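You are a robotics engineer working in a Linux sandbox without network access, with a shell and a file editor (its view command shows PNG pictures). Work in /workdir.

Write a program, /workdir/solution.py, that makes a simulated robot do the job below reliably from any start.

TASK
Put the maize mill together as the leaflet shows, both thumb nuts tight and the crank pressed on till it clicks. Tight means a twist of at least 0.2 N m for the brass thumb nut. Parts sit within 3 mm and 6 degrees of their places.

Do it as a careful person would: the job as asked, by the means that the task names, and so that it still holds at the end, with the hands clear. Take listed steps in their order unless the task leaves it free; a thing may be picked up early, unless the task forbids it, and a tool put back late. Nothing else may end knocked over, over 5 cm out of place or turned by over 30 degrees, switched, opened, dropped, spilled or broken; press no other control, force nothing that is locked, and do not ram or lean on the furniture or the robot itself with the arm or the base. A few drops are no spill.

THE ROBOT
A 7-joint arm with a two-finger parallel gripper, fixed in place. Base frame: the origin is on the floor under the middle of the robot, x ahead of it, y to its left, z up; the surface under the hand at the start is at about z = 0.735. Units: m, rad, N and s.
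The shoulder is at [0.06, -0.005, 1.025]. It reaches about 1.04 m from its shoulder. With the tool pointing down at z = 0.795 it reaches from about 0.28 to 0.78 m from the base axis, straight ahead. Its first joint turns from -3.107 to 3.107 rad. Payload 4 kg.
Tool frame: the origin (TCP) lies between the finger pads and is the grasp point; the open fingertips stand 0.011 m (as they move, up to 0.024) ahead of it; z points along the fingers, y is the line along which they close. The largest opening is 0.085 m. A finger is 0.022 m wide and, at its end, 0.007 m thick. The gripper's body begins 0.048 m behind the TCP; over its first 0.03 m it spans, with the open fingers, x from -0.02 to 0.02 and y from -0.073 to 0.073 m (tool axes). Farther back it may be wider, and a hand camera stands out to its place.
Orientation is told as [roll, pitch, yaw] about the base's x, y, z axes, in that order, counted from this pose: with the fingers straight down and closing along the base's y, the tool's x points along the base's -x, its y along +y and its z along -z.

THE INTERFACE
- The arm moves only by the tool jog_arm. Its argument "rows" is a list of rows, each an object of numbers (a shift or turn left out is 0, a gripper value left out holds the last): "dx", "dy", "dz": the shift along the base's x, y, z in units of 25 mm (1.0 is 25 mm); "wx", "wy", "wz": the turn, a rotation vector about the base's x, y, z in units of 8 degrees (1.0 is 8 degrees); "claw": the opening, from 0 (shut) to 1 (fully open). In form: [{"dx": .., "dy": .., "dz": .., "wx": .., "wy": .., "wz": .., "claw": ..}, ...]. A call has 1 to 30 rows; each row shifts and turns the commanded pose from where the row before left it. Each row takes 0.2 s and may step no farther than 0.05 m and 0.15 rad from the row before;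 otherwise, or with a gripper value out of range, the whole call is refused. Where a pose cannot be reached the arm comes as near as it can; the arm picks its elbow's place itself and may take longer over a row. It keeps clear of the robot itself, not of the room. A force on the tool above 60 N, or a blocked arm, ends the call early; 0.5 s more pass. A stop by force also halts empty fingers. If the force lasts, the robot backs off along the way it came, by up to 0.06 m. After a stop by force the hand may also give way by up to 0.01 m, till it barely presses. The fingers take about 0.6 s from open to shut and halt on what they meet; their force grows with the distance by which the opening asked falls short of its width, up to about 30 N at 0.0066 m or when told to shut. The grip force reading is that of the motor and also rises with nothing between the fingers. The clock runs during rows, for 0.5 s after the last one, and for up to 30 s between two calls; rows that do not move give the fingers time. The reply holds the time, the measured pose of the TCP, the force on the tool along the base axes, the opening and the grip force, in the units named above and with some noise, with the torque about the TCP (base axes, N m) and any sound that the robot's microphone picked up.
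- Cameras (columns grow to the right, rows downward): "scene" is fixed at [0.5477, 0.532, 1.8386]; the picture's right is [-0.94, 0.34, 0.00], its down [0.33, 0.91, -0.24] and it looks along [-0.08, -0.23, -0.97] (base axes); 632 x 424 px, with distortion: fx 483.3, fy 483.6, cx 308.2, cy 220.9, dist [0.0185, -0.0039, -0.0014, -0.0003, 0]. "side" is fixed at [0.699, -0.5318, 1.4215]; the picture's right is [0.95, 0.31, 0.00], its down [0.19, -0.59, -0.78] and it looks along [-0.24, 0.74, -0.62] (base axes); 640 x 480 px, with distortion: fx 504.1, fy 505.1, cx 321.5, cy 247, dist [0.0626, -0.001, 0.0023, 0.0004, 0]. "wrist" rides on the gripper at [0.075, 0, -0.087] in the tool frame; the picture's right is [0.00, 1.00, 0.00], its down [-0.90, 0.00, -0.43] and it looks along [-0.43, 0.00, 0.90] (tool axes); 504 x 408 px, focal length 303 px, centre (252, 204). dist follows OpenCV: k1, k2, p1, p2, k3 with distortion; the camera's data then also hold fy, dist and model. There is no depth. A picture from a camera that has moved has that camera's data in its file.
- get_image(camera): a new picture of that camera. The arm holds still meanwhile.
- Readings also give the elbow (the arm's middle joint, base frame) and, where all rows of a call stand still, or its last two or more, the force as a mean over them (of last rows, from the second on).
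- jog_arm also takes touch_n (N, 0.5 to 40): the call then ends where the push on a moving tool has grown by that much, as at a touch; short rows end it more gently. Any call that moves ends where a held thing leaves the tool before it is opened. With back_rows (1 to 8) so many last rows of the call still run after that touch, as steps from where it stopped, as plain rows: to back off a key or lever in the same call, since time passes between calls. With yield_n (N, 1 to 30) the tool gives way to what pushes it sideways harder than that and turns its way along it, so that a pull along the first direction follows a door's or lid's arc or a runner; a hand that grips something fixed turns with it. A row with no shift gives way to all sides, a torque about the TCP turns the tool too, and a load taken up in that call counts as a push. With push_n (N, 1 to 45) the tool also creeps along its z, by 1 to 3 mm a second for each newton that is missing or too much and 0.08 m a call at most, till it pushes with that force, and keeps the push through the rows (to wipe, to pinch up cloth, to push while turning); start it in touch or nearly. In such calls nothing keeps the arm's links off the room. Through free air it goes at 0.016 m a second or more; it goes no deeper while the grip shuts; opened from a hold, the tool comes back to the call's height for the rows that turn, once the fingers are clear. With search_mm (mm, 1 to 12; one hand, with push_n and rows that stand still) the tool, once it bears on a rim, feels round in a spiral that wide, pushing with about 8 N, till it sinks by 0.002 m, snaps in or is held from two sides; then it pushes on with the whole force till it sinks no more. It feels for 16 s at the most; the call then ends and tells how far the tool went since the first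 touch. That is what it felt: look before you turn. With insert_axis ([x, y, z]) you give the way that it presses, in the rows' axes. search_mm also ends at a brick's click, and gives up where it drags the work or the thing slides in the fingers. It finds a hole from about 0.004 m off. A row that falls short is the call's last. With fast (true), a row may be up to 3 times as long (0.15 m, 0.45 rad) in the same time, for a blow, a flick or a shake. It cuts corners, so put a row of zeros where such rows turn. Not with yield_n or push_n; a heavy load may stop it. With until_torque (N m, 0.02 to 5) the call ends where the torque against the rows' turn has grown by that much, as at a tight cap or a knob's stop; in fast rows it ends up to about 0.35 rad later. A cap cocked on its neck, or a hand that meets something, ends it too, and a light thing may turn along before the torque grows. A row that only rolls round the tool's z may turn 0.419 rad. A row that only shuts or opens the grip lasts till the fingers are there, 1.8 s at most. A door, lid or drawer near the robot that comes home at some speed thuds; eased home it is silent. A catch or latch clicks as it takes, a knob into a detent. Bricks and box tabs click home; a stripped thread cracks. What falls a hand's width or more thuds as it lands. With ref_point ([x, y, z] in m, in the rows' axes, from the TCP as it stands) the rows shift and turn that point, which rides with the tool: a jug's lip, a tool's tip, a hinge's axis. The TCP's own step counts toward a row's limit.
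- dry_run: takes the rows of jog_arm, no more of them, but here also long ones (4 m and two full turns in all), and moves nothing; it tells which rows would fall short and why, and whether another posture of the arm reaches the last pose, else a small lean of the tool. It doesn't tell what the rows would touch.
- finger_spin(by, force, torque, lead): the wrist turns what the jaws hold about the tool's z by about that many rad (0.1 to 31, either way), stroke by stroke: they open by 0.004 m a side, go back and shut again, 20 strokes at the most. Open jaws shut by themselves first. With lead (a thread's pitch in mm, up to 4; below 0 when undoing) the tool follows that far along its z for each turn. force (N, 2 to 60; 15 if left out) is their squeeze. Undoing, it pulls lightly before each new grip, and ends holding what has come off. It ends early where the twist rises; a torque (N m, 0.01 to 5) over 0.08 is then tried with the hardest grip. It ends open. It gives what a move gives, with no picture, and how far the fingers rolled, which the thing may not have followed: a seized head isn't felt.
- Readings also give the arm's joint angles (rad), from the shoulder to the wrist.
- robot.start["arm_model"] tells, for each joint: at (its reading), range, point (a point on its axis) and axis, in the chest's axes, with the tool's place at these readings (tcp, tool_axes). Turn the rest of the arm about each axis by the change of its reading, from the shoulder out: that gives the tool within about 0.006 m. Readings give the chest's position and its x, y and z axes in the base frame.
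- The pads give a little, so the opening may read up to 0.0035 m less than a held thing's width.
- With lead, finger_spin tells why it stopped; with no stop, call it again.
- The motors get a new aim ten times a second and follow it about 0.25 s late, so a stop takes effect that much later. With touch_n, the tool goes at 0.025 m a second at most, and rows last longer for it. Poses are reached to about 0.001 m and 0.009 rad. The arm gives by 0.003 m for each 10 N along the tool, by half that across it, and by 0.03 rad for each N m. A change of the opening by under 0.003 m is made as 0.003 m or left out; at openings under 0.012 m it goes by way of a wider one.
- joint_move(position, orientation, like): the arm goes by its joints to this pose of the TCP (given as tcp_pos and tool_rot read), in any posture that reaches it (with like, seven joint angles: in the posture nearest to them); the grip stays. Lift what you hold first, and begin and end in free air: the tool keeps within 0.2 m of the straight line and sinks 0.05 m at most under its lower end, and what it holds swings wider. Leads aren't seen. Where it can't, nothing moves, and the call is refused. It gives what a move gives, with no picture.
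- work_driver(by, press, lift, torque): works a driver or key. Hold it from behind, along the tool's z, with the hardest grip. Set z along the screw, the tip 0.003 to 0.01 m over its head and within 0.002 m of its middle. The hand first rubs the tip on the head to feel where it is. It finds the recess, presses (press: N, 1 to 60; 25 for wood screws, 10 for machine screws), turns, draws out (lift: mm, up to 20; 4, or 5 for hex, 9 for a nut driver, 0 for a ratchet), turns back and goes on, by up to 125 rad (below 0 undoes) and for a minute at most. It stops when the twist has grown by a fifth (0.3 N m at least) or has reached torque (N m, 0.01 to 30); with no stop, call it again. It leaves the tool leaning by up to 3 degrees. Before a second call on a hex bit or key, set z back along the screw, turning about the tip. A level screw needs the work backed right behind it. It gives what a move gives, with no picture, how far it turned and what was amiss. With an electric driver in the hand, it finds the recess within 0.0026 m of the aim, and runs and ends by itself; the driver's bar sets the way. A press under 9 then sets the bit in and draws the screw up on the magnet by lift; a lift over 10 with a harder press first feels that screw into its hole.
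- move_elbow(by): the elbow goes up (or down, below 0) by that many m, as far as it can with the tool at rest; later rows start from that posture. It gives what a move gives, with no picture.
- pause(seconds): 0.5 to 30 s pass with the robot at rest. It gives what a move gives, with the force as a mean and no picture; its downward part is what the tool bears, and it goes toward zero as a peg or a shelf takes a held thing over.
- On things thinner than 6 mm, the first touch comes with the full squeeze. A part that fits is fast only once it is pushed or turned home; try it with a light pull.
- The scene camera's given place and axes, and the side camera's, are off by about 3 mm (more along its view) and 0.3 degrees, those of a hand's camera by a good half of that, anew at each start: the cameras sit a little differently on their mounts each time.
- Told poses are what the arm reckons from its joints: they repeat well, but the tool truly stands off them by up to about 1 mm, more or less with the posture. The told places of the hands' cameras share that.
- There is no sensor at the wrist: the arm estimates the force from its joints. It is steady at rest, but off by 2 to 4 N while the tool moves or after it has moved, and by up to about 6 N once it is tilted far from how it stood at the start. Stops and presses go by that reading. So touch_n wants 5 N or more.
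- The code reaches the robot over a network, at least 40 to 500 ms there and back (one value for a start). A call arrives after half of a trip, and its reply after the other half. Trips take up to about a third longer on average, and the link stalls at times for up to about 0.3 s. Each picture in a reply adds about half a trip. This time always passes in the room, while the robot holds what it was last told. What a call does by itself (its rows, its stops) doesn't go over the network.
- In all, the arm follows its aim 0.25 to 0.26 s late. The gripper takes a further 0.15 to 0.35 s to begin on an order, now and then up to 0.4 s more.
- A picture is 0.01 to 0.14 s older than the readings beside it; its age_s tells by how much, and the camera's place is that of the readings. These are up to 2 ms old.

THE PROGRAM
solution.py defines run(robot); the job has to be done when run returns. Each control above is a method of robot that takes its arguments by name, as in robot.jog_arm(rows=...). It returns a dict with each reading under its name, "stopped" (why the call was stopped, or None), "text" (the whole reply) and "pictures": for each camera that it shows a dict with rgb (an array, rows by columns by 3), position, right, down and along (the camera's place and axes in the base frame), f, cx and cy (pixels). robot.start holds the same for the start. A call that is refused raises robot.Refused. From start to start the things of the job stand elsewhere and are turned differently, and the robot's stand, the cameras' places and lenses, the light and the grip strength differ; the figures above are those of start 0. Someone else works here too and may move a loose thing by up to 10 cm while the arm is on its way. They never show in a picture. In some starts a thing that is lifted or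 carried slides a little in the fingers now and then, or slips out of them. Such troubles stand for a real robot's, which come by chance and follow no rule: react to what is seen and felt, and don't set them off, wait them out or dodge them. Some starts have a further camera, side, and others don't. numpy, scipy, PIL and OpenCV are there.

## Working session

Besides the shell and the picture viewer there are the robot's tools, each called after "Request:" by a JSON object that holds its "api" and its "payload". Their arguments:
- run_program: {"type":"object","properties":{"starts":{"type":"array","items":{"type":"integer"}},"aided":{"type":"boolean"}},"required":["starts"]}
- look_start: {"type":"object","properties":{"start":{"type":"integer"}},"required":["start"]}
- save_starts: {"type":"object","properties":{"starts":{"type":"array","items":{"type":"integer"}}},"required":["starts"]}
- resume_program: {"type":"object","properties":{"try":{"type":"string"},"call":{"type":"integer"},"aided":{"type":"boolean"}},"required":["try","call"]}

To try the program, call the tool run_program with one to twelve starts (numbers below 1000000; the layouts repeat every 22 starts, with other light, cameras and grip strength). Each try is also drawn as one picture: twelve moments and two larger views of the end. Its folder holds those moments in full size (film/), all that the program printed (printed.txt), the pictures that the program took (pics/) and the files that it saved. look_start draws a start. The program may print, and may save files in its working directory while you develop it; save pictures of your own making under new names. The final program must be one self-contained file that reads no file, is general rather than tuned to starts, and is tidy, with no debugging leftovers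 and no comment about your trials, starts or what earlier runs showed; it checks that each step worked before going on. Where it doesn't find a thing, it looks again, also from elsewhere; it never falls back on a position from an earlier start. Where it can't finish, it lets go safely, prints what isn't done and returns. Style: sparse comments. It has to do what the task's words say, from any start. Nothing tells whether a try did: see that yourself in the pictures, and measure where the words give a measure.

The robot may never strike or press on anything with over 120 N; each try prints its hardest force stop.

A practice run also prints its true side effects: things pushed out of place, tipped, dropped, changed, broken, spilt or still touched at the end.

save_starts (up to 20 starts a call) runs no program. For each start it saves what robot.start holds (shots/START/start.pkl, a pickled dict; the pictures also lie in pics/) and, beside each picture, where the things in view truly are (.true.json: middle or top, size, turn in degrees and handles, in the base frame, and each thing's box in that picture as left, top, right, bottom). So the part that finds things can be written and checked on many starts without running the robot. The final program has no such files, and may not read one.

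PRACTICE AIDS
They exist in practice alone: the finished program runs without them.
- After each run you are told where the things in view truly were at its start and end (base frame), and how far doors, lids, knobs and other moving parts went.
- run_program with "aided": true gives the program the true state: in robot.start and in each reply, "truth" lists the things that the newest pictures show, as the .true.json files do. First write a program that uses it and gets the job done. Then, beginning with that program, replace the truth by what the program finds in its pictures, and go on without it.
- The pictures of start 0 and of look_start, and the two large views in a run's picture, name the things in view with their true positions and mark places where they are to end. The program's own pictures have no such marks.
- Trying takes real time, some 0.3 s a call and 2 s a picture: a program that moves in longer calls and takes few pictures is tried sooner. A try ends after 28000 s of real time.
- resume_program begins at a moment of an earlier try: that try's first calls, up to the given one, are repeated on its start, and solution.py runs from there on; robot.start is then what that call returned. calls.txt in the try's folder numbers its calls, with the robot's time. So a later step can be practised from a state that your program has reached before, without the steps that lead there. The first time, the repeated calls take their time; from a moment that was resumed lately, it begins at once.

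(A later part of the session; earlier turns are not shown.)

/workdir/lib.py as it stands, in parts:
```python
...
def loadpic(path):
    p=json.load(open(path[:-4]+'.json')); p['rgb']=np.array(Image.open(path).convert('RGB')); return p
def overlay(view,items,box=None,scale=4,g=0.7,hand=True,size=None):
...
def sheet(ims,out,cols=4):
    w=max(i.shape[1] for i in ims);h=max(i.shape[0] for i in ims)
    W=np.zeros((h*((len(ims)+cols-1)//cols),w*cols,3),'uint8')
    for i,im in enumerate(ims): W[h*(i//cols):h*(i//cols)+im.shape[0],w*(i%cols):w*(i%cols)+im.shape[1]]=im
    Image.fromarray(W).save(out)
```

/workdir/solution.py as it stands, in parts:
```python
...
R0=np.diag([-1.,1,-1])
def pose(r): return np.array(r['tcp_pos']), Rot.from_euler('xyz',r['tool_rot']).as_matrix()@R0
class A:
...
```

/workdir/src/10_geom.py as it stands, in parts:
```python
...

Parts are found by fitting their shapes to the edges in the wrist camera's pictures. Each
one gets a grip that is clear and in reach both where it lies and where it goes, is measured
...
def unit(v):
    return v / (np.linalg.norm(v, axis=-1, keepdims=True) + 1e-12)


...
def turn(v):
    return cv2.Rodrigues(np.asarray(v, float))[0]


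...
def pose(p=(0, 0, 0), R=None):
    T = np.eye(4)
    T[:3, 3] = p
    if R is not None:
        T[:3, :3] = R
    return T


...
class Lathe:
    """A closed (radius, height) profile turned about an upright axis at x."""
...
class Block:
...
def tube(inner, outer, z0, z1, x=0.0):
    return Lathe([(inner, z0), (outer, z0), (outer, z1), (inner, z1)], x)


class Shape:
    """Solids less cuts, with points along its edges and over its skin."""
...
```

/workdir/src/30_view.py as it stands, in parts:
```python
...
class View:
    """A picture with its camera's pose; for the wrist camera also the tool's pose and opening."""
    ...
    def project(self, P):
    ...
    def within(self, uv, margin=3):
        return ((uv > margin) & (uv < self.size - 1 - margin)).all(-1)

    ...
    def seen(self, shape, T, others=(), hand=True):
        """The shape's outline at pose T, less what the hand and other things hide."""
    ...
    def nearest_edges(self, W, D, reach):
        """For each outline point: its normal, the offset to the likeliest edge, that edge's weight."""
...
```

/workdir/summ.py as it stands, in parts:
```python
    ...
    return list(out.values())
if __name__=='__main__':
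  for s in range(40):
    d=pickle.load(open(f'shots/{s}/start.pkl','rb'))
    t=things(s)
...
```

```bash
cd /workdir; cat > src/20_parts.py <<'E'


# ---------------------------------------------------------------- the hand

MOUNT = pose([0.075, 0, -0.087], turn(-25.5 * DEG * Y) @ turn(90 * DEG * Z))
FULL_GAP = 0.0852


def tip_reach(gap):
    """How far the fingertips stand ahead of the TCP; they advance as they close."""
    return (np.sqrt(57.15 ** 2 - (gap / MM / 2 - 5) ** 2) - 32.6) * MM


FINGER_SHAPES = {}


def finger_shape(gap):
    """What the hand hides from its camera at an opening in mm."""
    if gap not in FINGER_SHAPES:
        h, tip = gap / 2, tip_reach(gap * MM) / MM
        FINGER_SHAPES[gap] = Shape([b for s in (-1, 1) for b in (
            Block(-11.5, 11, s * (h - 0.5), s * (h + 9), tip - 38, tip + 0.7),
            Block(-9, 9, s * (h + 8), s * (h + 16), tip - 38, tip - 6),
            Block(-15, 15, s * (h + 2), s * (h + 34), tip - 70, tip - 32),
            Block(-20, 20, 0, s * 45, -70, -47))], step=50)
    return FINGER_SHAPES[gap]


class PadOutline:
    """The open finger pads' silhouette, which tells how the wrist camera truly sits."""
    LINES = [((9, 43.6, 10.5), (9, 49.6, 10.5), 8), ((8, 42.6, 10.5), (-9.4, 42.6, 10.5), 14),
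             ((-10.4, 42.6, 9.5), (-10.4, 42.6, -25.5), 30), ((9, 50.6, 9.5), (9, 50.6, 5.5), 6),
             ((-10.4, 43.4, -26.5), (-10.4, 46.1, -26.5), 5)]
    middle = MOUNT[:3, 3]

    def outline(self, eye):
        lines = [np.linspace(a, b, n) * [1, s, 1] * MM for s in (-1, 1) for a, b, n in self.LINES]
        return np.vstack(lines), np.vstack([unit(np.gradient(line, axis=0)) for line in lines])
E
cat > t_geo.py <<'E'
from lib import *
d=pickle.load(open('shots/0/start.pkl','rb'))
def toolpose(r): return pose(r['tcp_pos'],Rotation.from_euler('xyz',r['tool_rot']).as_matrix()@DOWN)
told=inv(toolpose(d))@View(d['pictures']['wrist']).camera
files=sorted(glob.glob('runs/003_start0/pics/*_wrist.png'))
F=fit(PadOutline(),np.eye(4),[View(loadpic(f),MOUNT) for f in files[10:30]],[2,2,2,.15,.15,.15],reaches=(6,4,3,2,1.3,1))
mount=inv(F.T)@MOUNT
def V(n):
    p=loadpic(f'runs/003_start0/pics/{n:03d}_wrist.png'); v=View(p); tool=v.camera@inv(told)
    return View(p,tool@mount,tool,FULL_GAP)
def arms(w,t,hole,R=12): return [Block(s*20,s*(75-hole-.3),-w,w,0,t) for s in (-1,1)]+[tube(hole,R,0,t,s*75) for s in (-1,1)]
def m_pillar(ri=4.8,ro=10,h=62): return Shape([tube(ri,ro,0,h)])
def m_nut(ri=3.8,ro=13,h=14,z0=4,rb=8): return Shape([Lathe([(ri,0),(rb,0),(rb,z0),(ro,z0),(ro,h),(ri,h)])])
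def m_cup(rb=30,rt=39,ri=36.5,h=51,fb=27,fz=3): return Shape([Lathe([(0,0),(rb,0),(rt,h-3),(rt+1,h-3),(rt+1,h),(ri,h),(fb,fz),(0,fz)])])
def m_hopper(ri=24,ro=26,zn=20,rt=50,rti=47.5,h=57): return Shape([Lathe([(ri,0),(ro,0),(ro,zn),(rt,h),(rti,h),(ri,zn)])])
def m_ring(ro=23,ri=18.5,rb=15,h=30,l=29.5,w=4,z0=12,z1=20): return Shape([Lathe([(rb,0),(ro,0),(ro,h),(ri,h)])]+[Block(-w,w,s*21,s*l,z0,z1) for s in (-1,1)])
def m_cone(rb=13.5,rt=10,ri=5.3,zc=25,h=50): return Shape([Lathe([(ri,0),(rb,0),(rt,zc),(rt,h),(ri,h)])])
def m_bridge(w=8,t=8,hole=4.8,R=12,ri=5.3,ro=13,h=22): return Shape([Block(s*(ri+1),s*(75-hole-.3),-w,w,0,t) for s in (-1,1)]+[tube(hole,R,0,t,s*75) for s in (-1,1)]+[tube(ri,ro,0,h)])
def m_chamber(w=10,t=8,hole=4.8,R=12,ro=29,ri=24,h=28,rl=20,zl=8,bi=5.3,bo=9,bh=12,nw=5,nz=20,sw=2.5,sh=6):
    return Shape([Block(s*(ri+1),s*(75-hole-.3),-w,w,0,t) for s in (-1,1)]+[tube(hole,R,0,t,s*75) for s in (-1,1)]+[Lathe([(rl,0),(ro,0),(ro,h),(ri,h),(ri,zl),(rl,zl)]),tube(bi,bo,0,bh)]+[Block(s*7,s*22,-sw,sw,0,sh) for s in (-1,1)],[Block(-nw,nw,s*22,s*32,nz,40) for s in (-1,1)])
def m_crank(ri=5.3,ro=13,h=20,a0=2,a1=9,w=8,l=88,hx=80,hr=13,h1=42,ch=4): return Shape([Lathe([(ri,0),(ro,0),(ro,h),(0,h),(0,h-4),(ri,h-4)]),Block(8,l,-w,w,a0,a1),Lathe([(0,a1),(hr-ch,a1),(hr,a1+ch),(hr,h1-ch),(hr-ch,h1),(0,h1)],hx)])
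def m_foot(t=12,si=32,so=35,sh=3,rr=4,rt=3.3,zs=183,h=197,x=75): return Shape([Block(-100,100,-55,55,0,t),tube(si,so,t-1,t+sh)]+[Lathe([(0,5),(rr,5),(rr,zs),(rt,zs),(rt,h),(0,h)],s*x) for s in (-1,1)],step=2)
def m_spindle(r=4.5,rc=9,z0=10,z1=13,h=138,rt=4,b=16,bh=10): return Shape([Lathe([(0,0),(r,0),(r,z0),(rc,z0),(rc,z1),(r,z1),(r,h-2),(rt,h),(0,h)]),Block(-b,b,-b,b,0,bh)])
def P(x,y,yaw=0): return pose([x,y,0.744],turn(Z*yaw*DEG))
crank0=pose([0.63,-0.09,0.756],turn(Z*53*DEG)@turn(X*90*DEG))@pose([-0.04,0,-0.021])
S=dict(pillar=(m_pillar,P(.356,.136),[132,137,141,146]),nut=(m_nut,P(.319,.215),[114,118,123,128]),cup=(m_cup,P(.342,.45),[151,155,160,164]),
hopper=(m_hopper,P(.619,.21),[75,80,84,89]),ring=(m_ring,P(.1,.39,88),[187,191,195,200]),cone=(m_cone,P(.037,.502),[204,208,213,217]),bridge=(m_bridge,P(.602,.079,-48),[55,60,65,70]),
chamber=(m_chamber,P(.292,.614,-167),[169,173,178,182]),crank=(m_crank,crank0,[36,40,45,50]),foot=(m_foot,P(.471,.282,-129),[222,226,230,235]),spindle=(m_spindle,P(.768,.098,-45),[95,99,104,109]))
import inspect
def tune(name,init={},fixed=(),rounds=3):
    m,T0,ns=S[name]; vs=[V(n) for n in ns]
    p={k:v.default for k,v in inspect.signature(m).parameters.items()}; p.update(init)
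    for it in range(rounds):
        sh=m(**p); f=fit(sh,T0,vs,[2,2,1,.3,.3,2] if name!='crank' else [3,3,1,5,5,5],reaches=(4,3,2,1.3,1))
        Ts=[fit(sh,f.T,[v],[.5,.5,.3,.1,.1,.1],reaches=(1.5,1)).T for v in vs]
        def score(p,reach):
            sh=m(**p); s=[]
            for v,T in zip(vs,Ts):
                Pp,D=v.seen(sh,T); s.append(v.nearest_edges(put(T,Pp),D@T[:3,:3].T,reach)[2])
            return (np.concatenate(s)-0.4).mean()
        for k in p:
            if k in fixed: continue
            ds=np.linspace(-1,1,9)*(2.4,1,.4)[min(it,2)]
            p[k]=round(float(p[k]+ds[np.argmax([score({**p,k:p[k]+x},(1.2,.8,.7)[min(it,2)])-.002*abs(x) for x in ds])]),2)
    print(name,p,round(f.score,2),'pos',(f.T[:3,3]-T0[:3,3])/MM,'perview',np.array([(T[:3,3]-f.T[:3,3])/MM for T in Ts]).round(1).tolist(),flush=True)
    return [overlay(v,[(m(**p),T)],size=460) for v,T in zip(vs,Ts)]
if __name__=='__main__':
    print(F.score,F.T)
    ims=[]
    for n in sys.argv[2:]: ims+=tune(n,fixed=('h','x','h1') if n!='crank' else ())
    sheet(ims,sys.argv[1])
E
(python3 t_geo.py v/a.png pillar nut cup hopper > o1.txt 2>&1; python3 t_geo.py v/c.png crank foot spindle >> o1.txt 2>&1) & python3 t_geo.py v/b.png ring cone bridge chamber; wait; cat o1.txt
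```

```text
0.9033735648350937 [[ 1.     -0.0008 -0.0006  0.0018]
 [ 0.0008  1.     -0.0015 -0.002 ]
 [ 0.0006  0.0015  1.      0.0004]
 [ 0.      0.      0.      1.    ]]
ring {'ro': 23.25, 'ri': 19.45, 'rb': 16.8, 'h': 30, 'l': 29.3, 'w': 4.35, 'z0': 12.0, 'z1': 17.6} 0.68 pos [ 1.0296  0.3603 -1.1271] perview [[-0.0, -0.1, -0.1], [-0.0, -0.2, 0.1], [0.2, 0.2, 0.1], [-0.1, 0.0, 0.1]]
cone {'rb': 14.55, 'rt': 9.7, 'ri': 5.3, 'zc': 25.0, 'h': 50} 0.57 pos [ 1.478  -0.8548 -0.5454] perview [[-0.0, -0.2, 0.0], [0.2, 0.0, 0.0], [0.1, 0.3, 0.0], [-0.2, -0.1, -0.1]]
bridge {'w': 8.7, 't': 9.7, 'hole': 5.5, 'R': 12.85, 'ri': 5.4, 'ro': 13.6, 'h': 22} 0.74 pos [ 0.7474  0.1092 -1.2132] perview [[-0.0, 0.3, 0.3], [-0.1, -0.1, 0.3], [0.1, -0.5, 0.0], [-0.0, 0.3, 0.1]]
chamber {'w': 10.85, 't': 9.35, 'hole': 5.5, 'R': 12.85, 'ro': 29.95, 'ri': 25.55, 'h': 28, 'rl': 21.1, 'zl': 8.35, 'bi': 5.55, 'bo': 9.7, 'bh': 10.2, 'nw': 6.1, 'nz': 20.0, 'sw': 3.1, 'sh': 8.3} 0.69 pos [ 1.013  -0.0209 -0.7618] perview [[-0.3, -0.0, 0.0], [-0.1, -0.2, 0.4], [0.2, -0.3, 0.1], [-0.1, 0.2, 0.3]]
0.9033735648350937 [[ 1.     -0.0008 -0.0006  0.0018]
 [ 0.0008  1.     -0.0015 -0.002 ]
 [ 0.0006  0.0015  1.      0.0004]
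 [ 0.      0.      0.      1.    ]]
pillar {'ri': 5.05, 'ro': 10.85, 'h': 62} 0.72 pos [ 1.1901 -0.1659 -1.1495] perview [[-0.3, -0.1, -0.0], [-0.2, 0.0, -0.0], [0.2, 0.1, 0.0], [0.0, -0.0, 0.0]]
nut {'ri': 3.95, 'ro': 13.75, 'h': 14, 'z0': 2.1, 'rb': 8.0} 0.63 pos [ 1.2874  0.246  -1.3557] perview [[-0.3, -0.0, 0.0], [0.1, -0.0, 0.0], [0.1, -0.1, -0.1], [0.1, 0.1, -0.0]]
cup {'rb': 30.85, 'rt': 39.8, 'ri': 37.45, 'h': 51, 'fb': 28.95, 'fz': 4.0} 0.59 pos [ 0.9028 -0.5984 -0.9498] perview [[-0.0, -0.1, 1.1], [0.0, -0.3, 0.2], [0.7, -0.3, 0.3], [-0.6, 0.6, -0.1]]
hopper {'ri': 25.3, 'ro': 26.0, 'zn': 19.0, 'rt': 49.75, 'rti': 49.9, 'h': 57} 0.69 pos [ 0.2993  0.163  -1.053 ] perview [[-0.5, -0.1, -0.5], [0.2, 0.0, -0.1], [0.0, 0.4, -0.2], [0.3, -0.2, -0.2]]
0.9033735648350937 [[ 1.     -0.0008 -0.0006  0.0018]
 [ 0.0008  1.     -0.0015 -0.002 ]
 [ 0.0006  0.0015  1.      0.0004]
 [ 0.      0.      0.      1.    ]]
crank {'ri': 6.3, 'ro': 12.65, 'h': 19.55, 'a0': 2.0, 'a1': 9.0, 'w': 7.55, 'l': 89.4, 'hx': 78.3, 'hr': 13.0, 'h1': 42.95, 'ch': 4.0} 0.52 pos [-0.551   0.4829 -0.8529] perview [[-0.4, -0.1, 0.1], [-0.1, 0.1, -0.1], [-0.1, -0.2, -0.1], [0.3, 0.1, 0.0]]
foot {'t': 12.45, 'si': 32.6, 'so': 35.7, 'sh': 4.7, 'rr': 4.6, 'rt': 4.4, 'zs': 183.6, 'h': 197, 'x': 75} 0.78 pos [0.8044 0.4148 0.7069] perview [[-0.3, -0.2, 0.3], [-0.1, -0.2, 0.1], [0.2, -0.2, 0.2], [-0.2, 0.5, 0.2]]
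spindle {'r': 4.95, 'rc': 9.1, 'z0': 13.3, 'z1': 14.2, 'h': 138, 'rt': 4.0, 'b': 15.9, 'bh': 9.4} 0.68 pos [ 0.6914 -0.0498 -1.4042] perview [[-0.1, 0.0, -0.0], [0.0, 0.1, 0.0], [-0.0, -0.1, 0.0], [0.0, 0.0, -0.0]]
```

View /workdir/v/a.png

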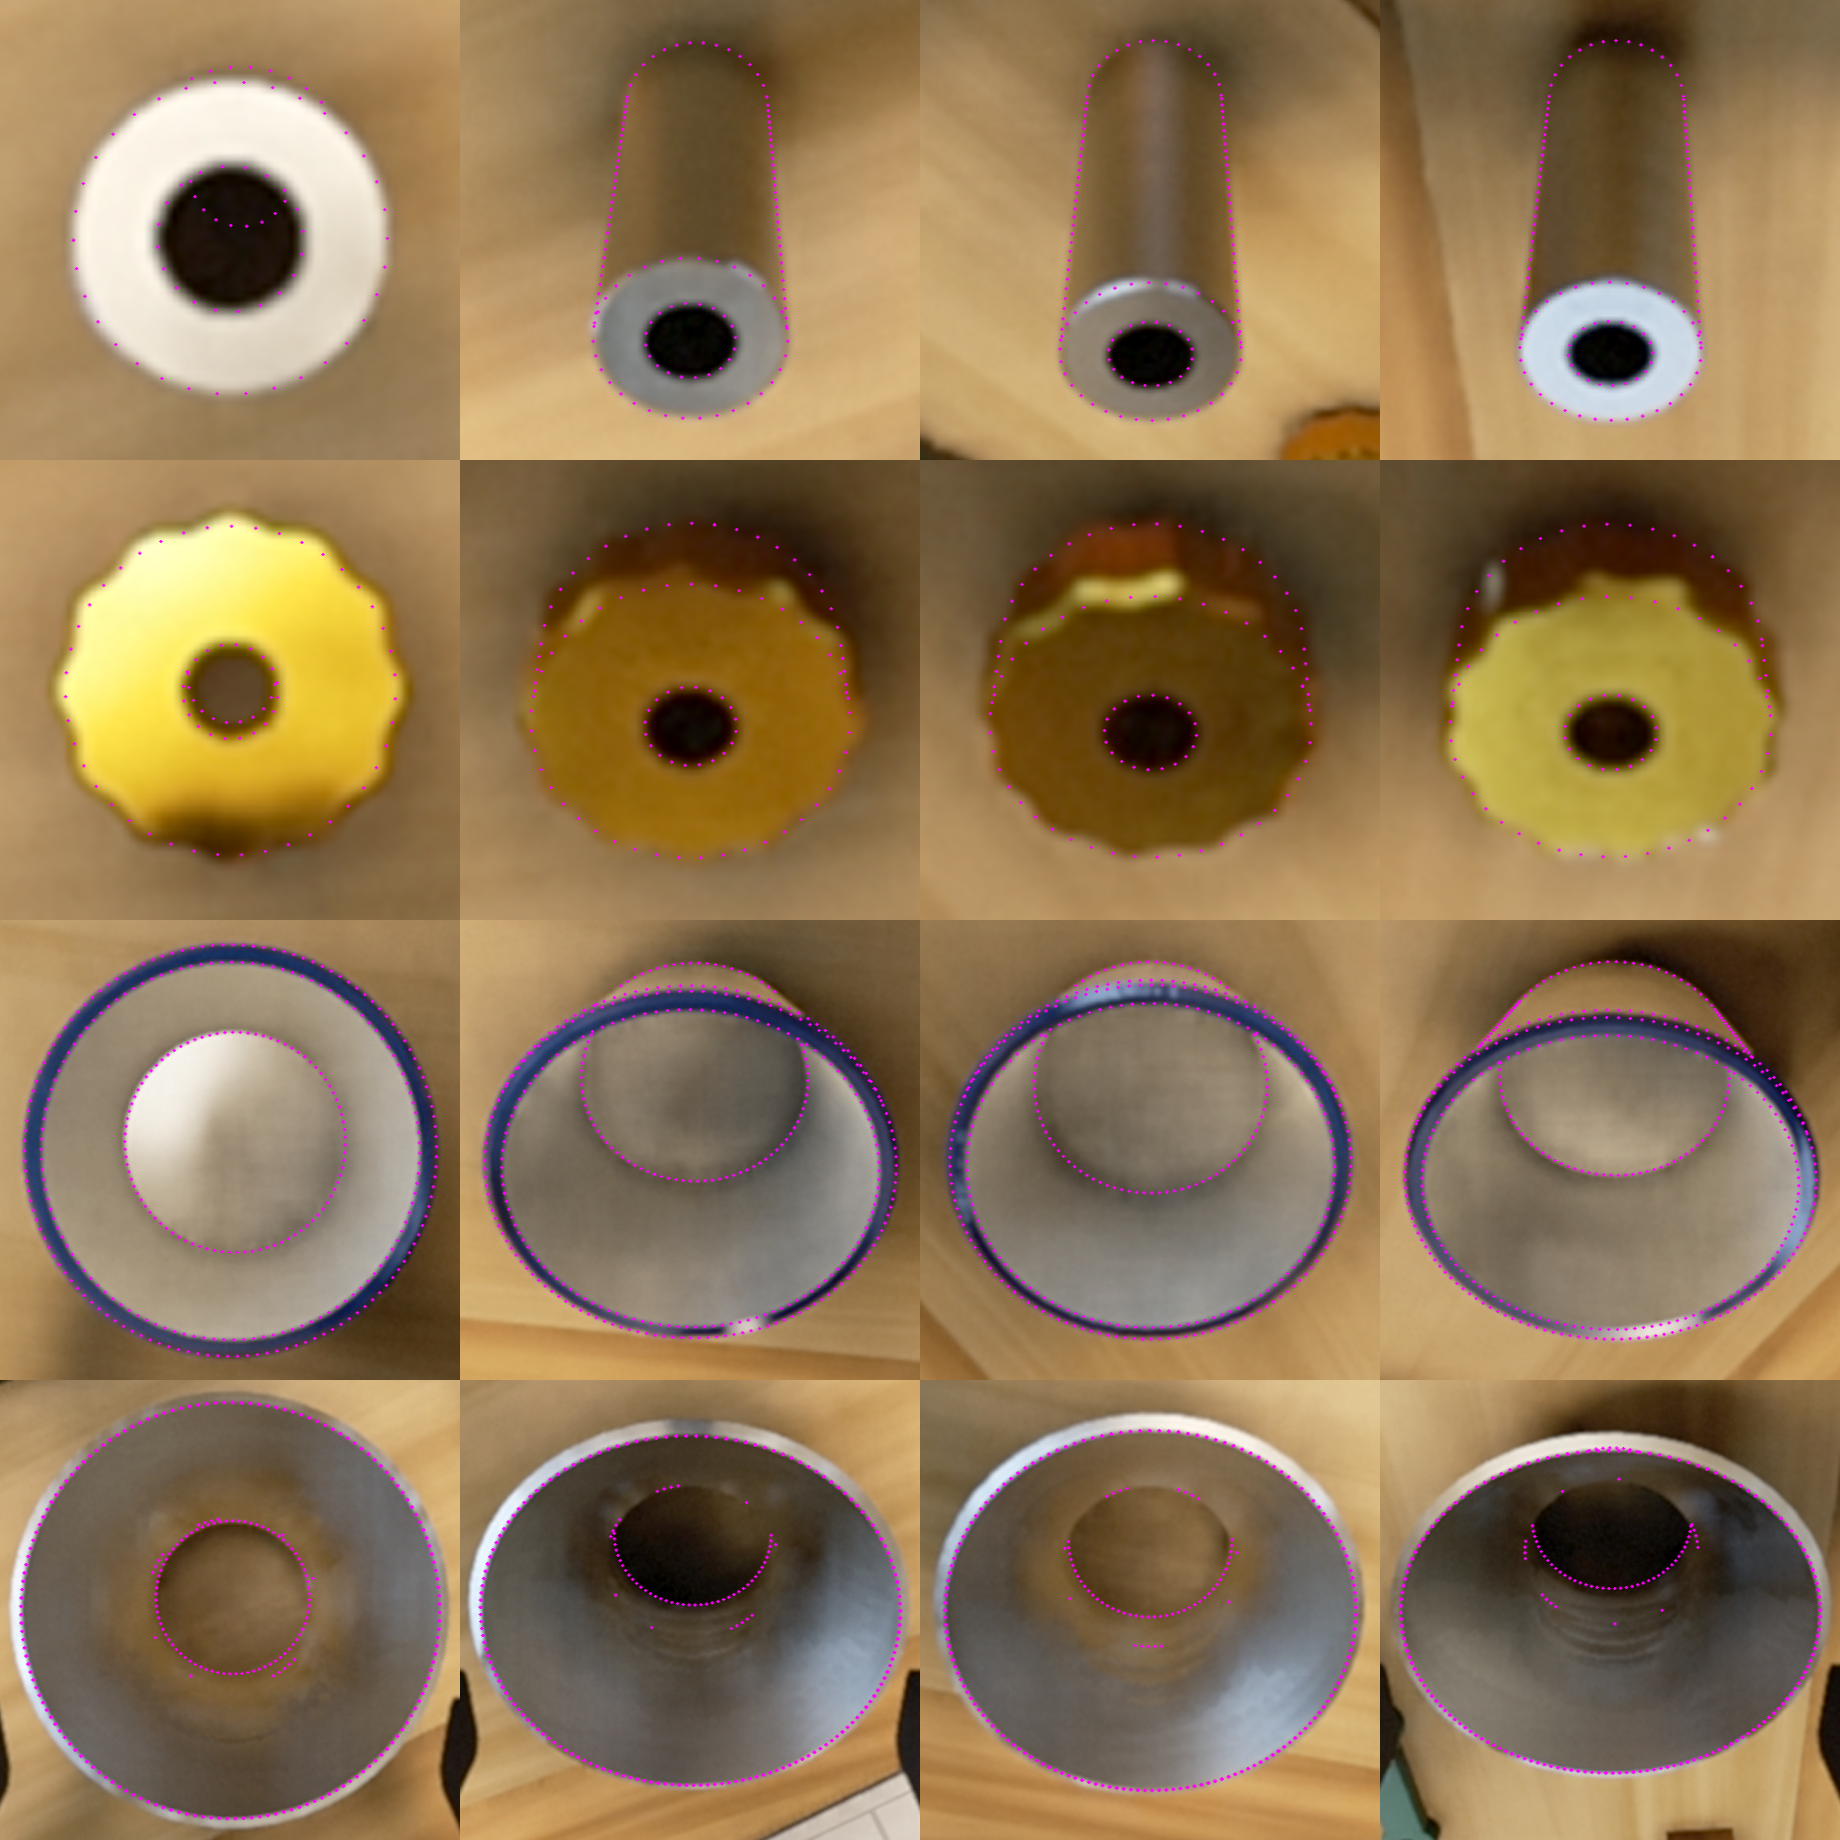

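View /workdir/v/b.png

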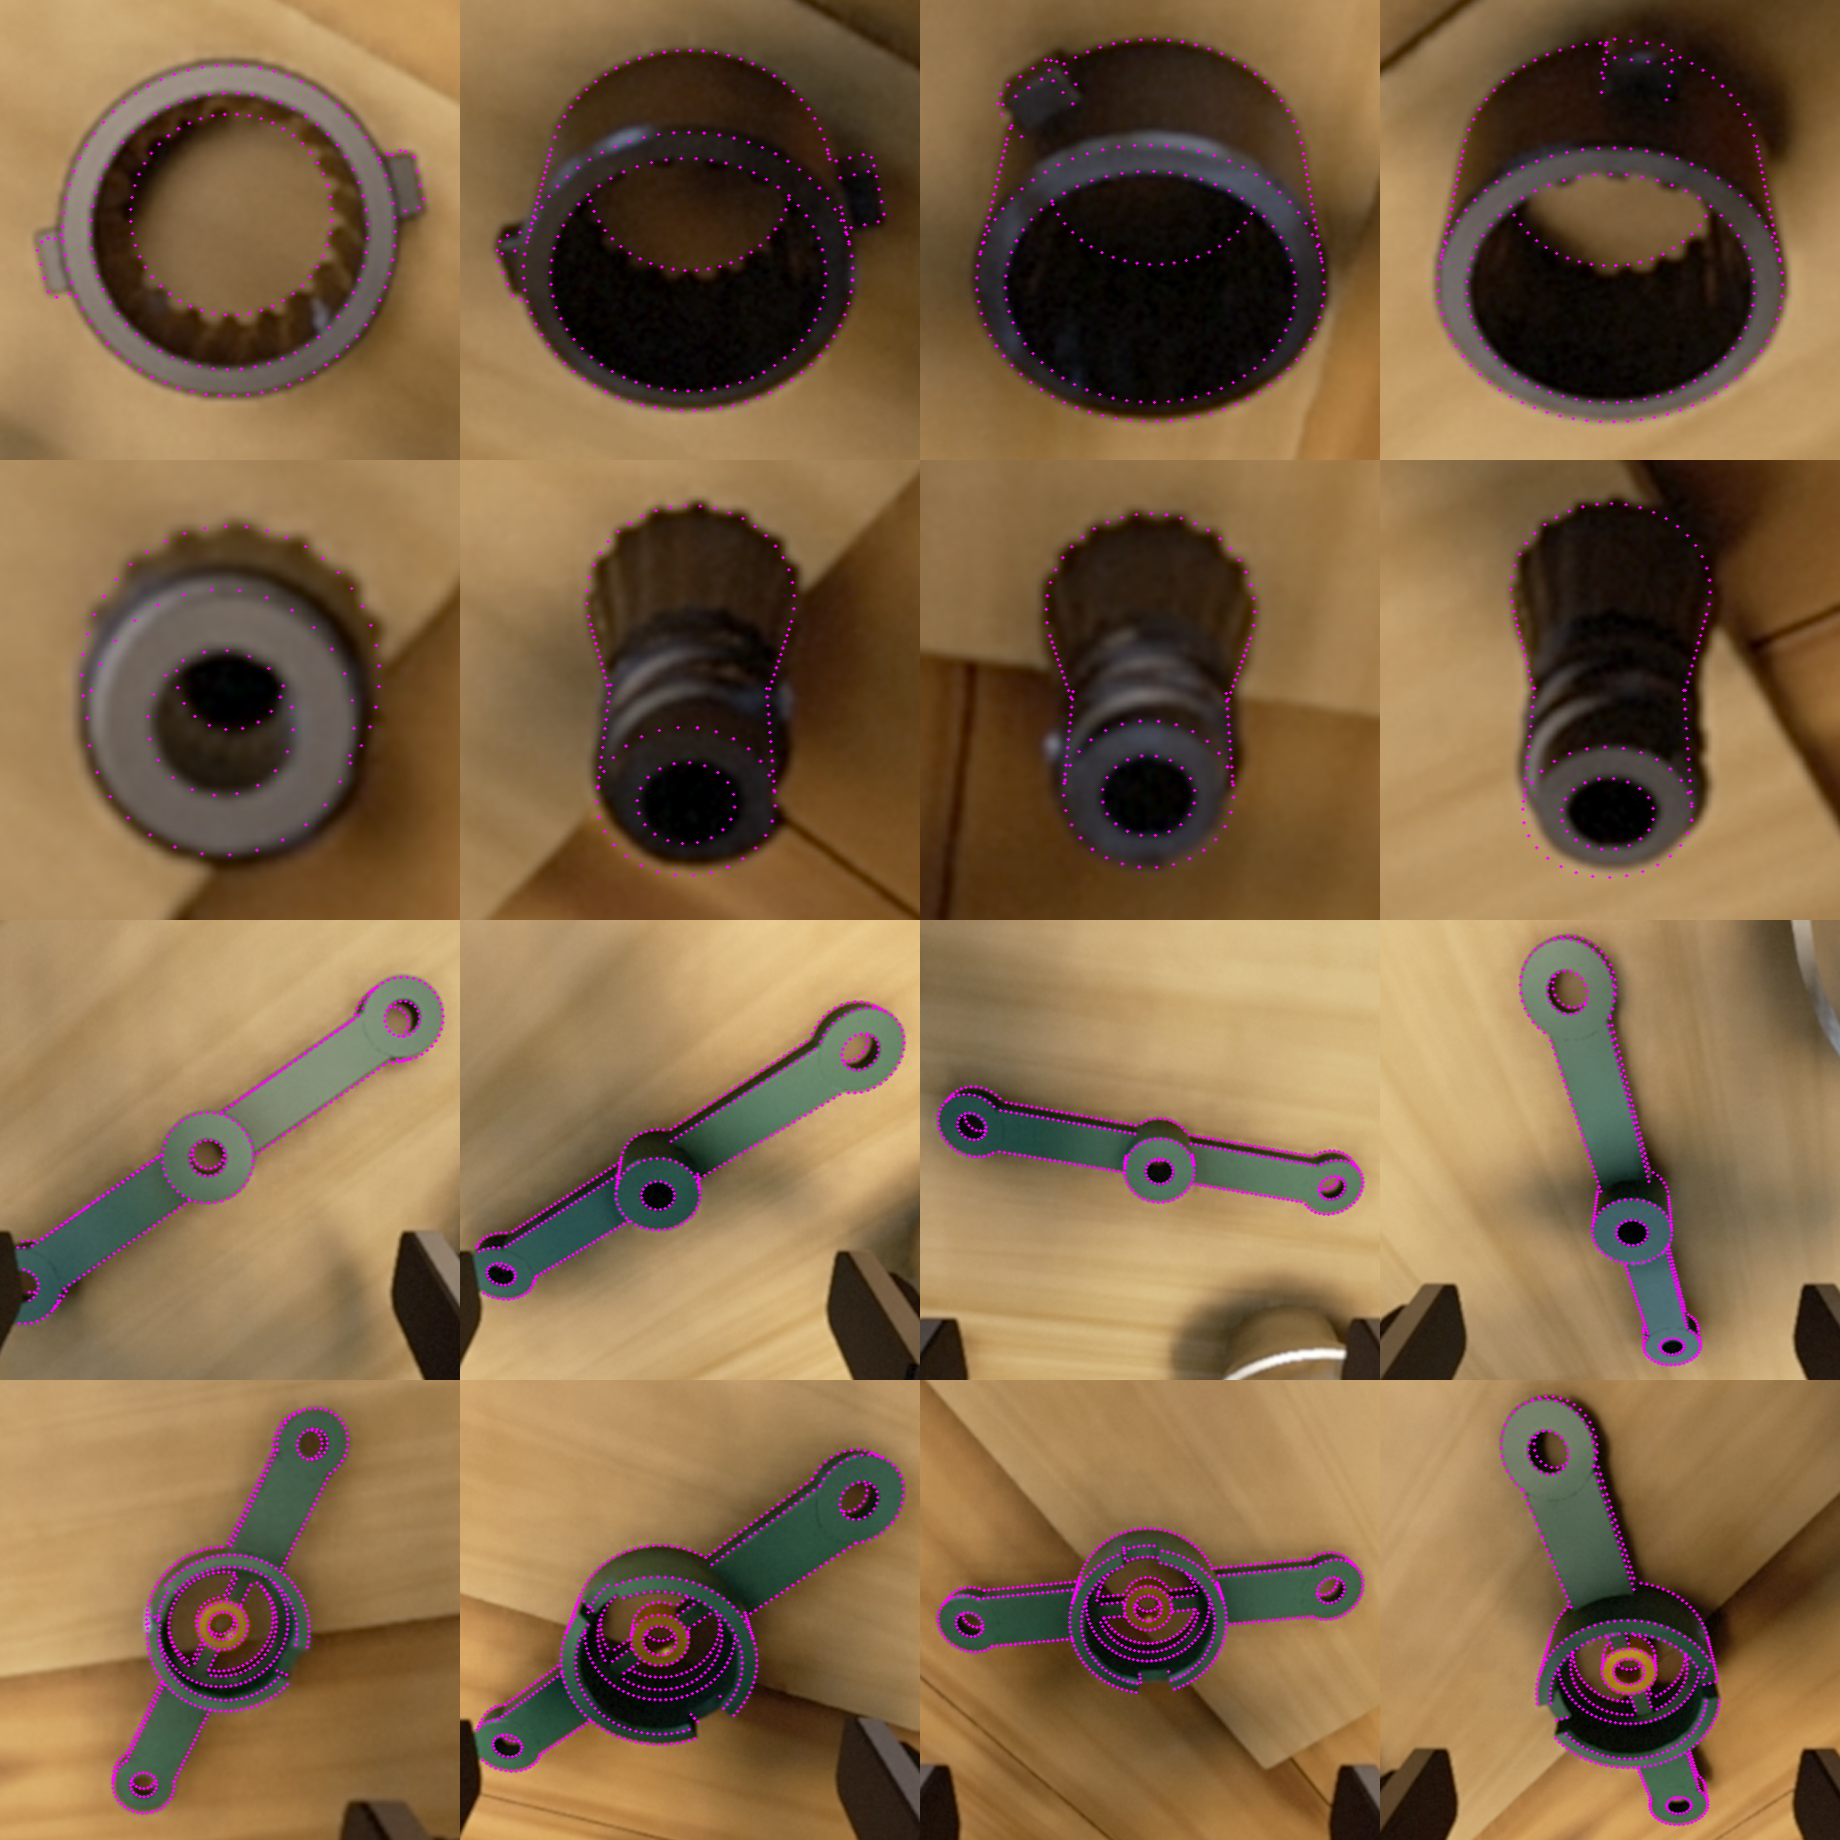

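View /workdir/v/c.png

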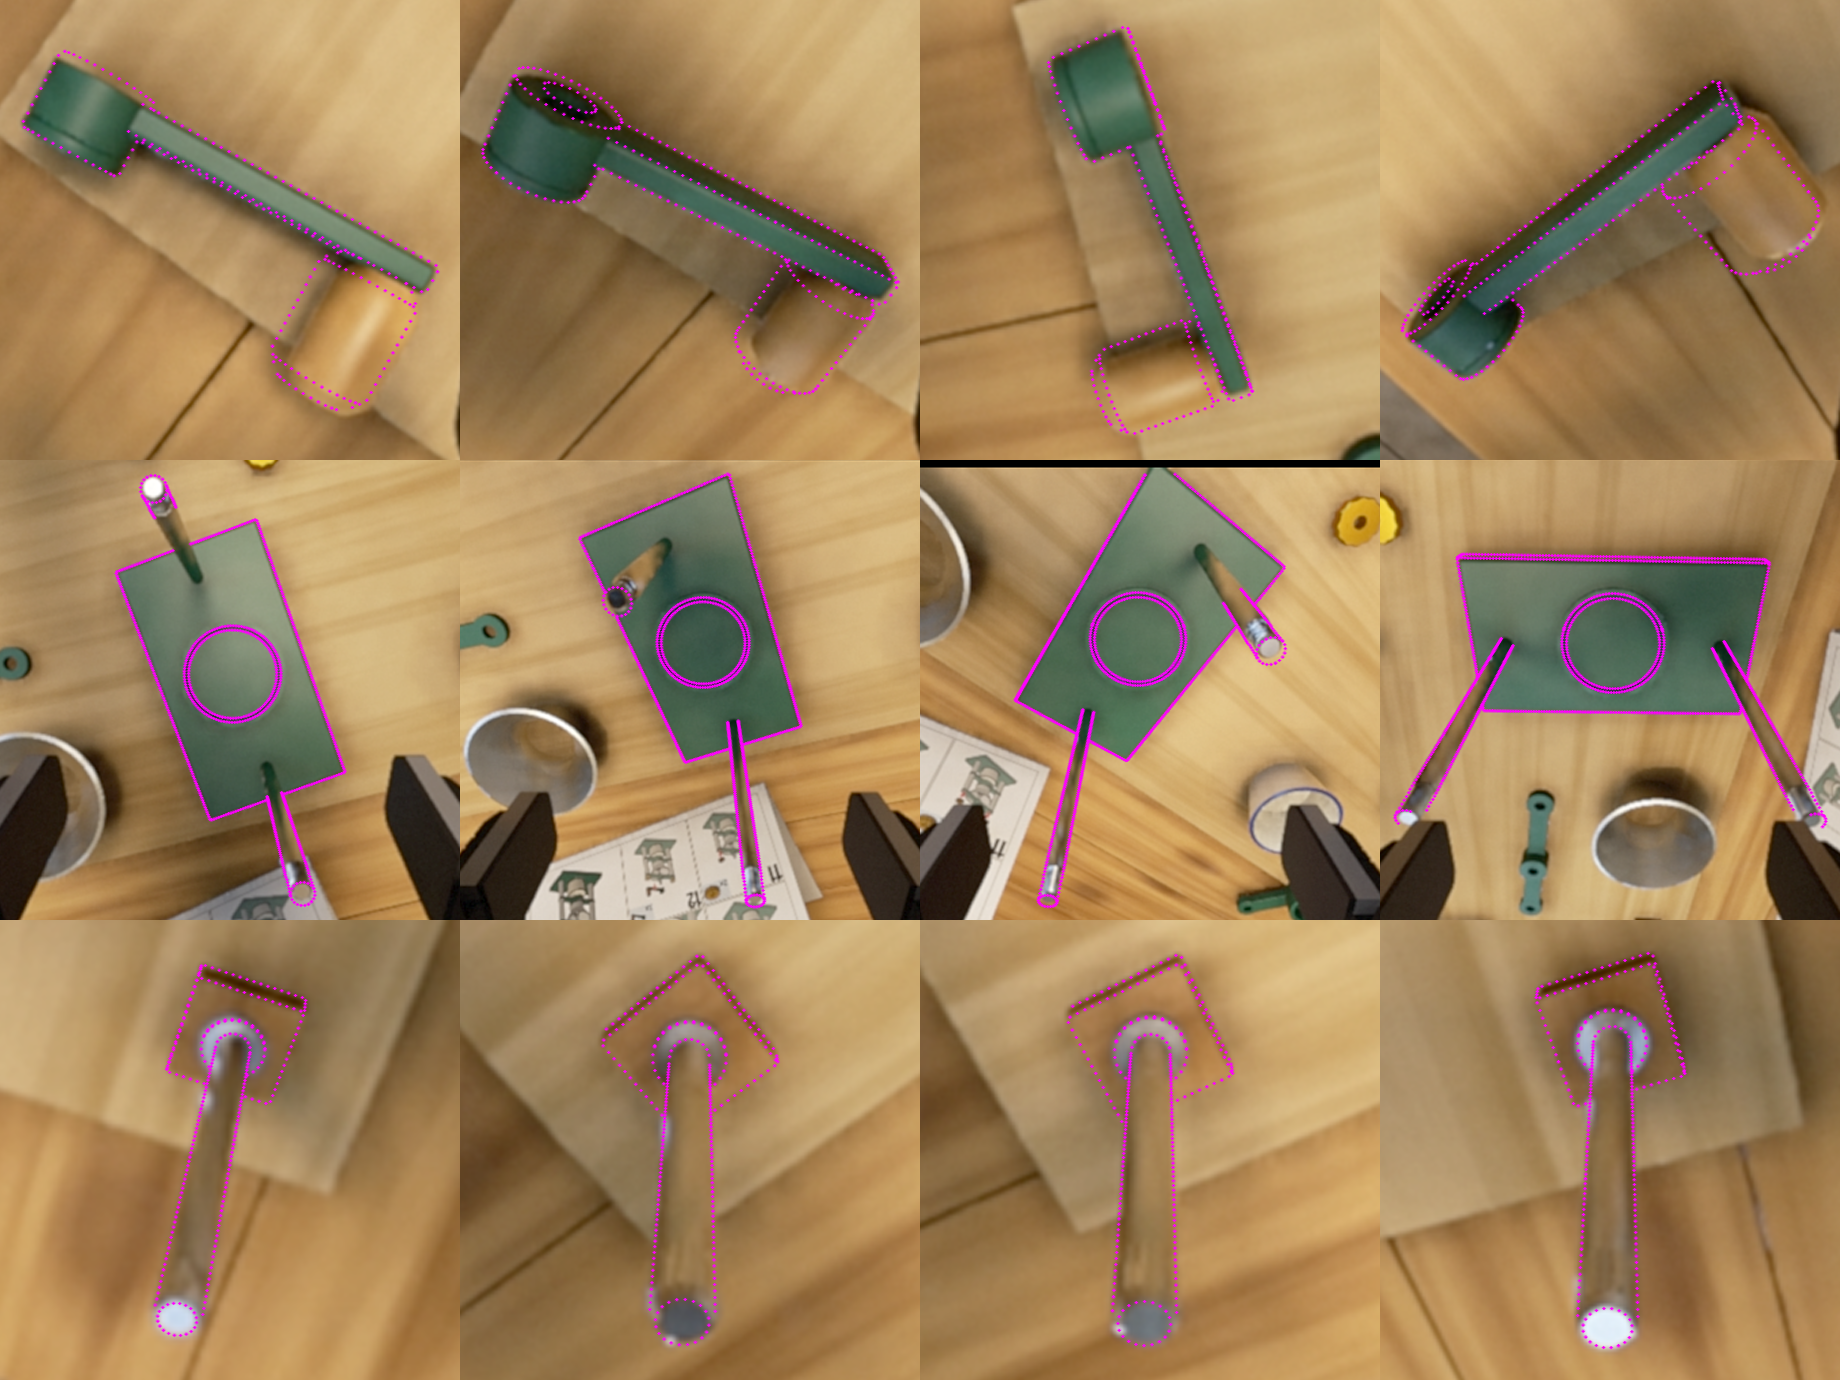

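```bash
cd /workdir; cat > t_hand.py <<'E'
from lib import *
def toolpose(r): return pose(r['tcp_pos'],Rotation.from_euler('xyz',r['tool_rot']).as_matrix()@DOWN)
L=[]
for s in range(40):
    d=pickle.load(open(f'shots/{s}/start.pkl','rb')); T=toolpose(d)
    for c in ('side',):
        v=View(d['pictures'][c]); e=put(inv(T),v.eye)
        uv=v.project(put(T,[[0,0,-0.2],[0,0,0]]))
        if v.within(uv).all(): L.append((s,e,v,T))
ims=[]
for key in (lambda l:-abs(unit(l[1]+[0,0,.1])[1]), lambda l:-abs(unit(l[1]+[0,0,.1])[0])):
  for s,e,v,T in sorted(L,key=key)[:3]:
    print(s,e)
    side=abs(e[1])>abs(e[0])
    g=np.mgrid[-0.24:0.03:0.0004,-0.12:0.12:0.0004]
    P=np.stack([g[1]*side,g[1]*(not side),g[0]],-1)
    im=cv2.remap((255*(v.rgb/255)**0.5).astype('uint8'),v.project(put(T,P)).astype('float32'),None,cv2.INTER_CUBIC)
    for k in range(0,675,50): im[k,::4]=(255,0,255); cv2.putText(im,str(int(k*.4-240)),(0,k),0,.4,(255,255,0))
    for k in range(0,600,50): im[::4,k]=(255,0,255); cv2.putText(im,str(int(k*.4-120)),(k,670),0,.4,(255,255,0))
    ims.append(im)
sheet(ims,'v/a.png',3)
E
python3 t_hand.py
```

```text
0 [-0.2072 -0.7355 -0.4071]
10 [-0.4197 -0.8037 -0.4943]
35 [-0.5257 -1.1203 -0.7504]
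8 [ 1.137   0.1787 -0.7014]
34 [ 0.7275 -0.0461 -0.5145]
20 [ 1.0737  0.2904 -0.8204]
```

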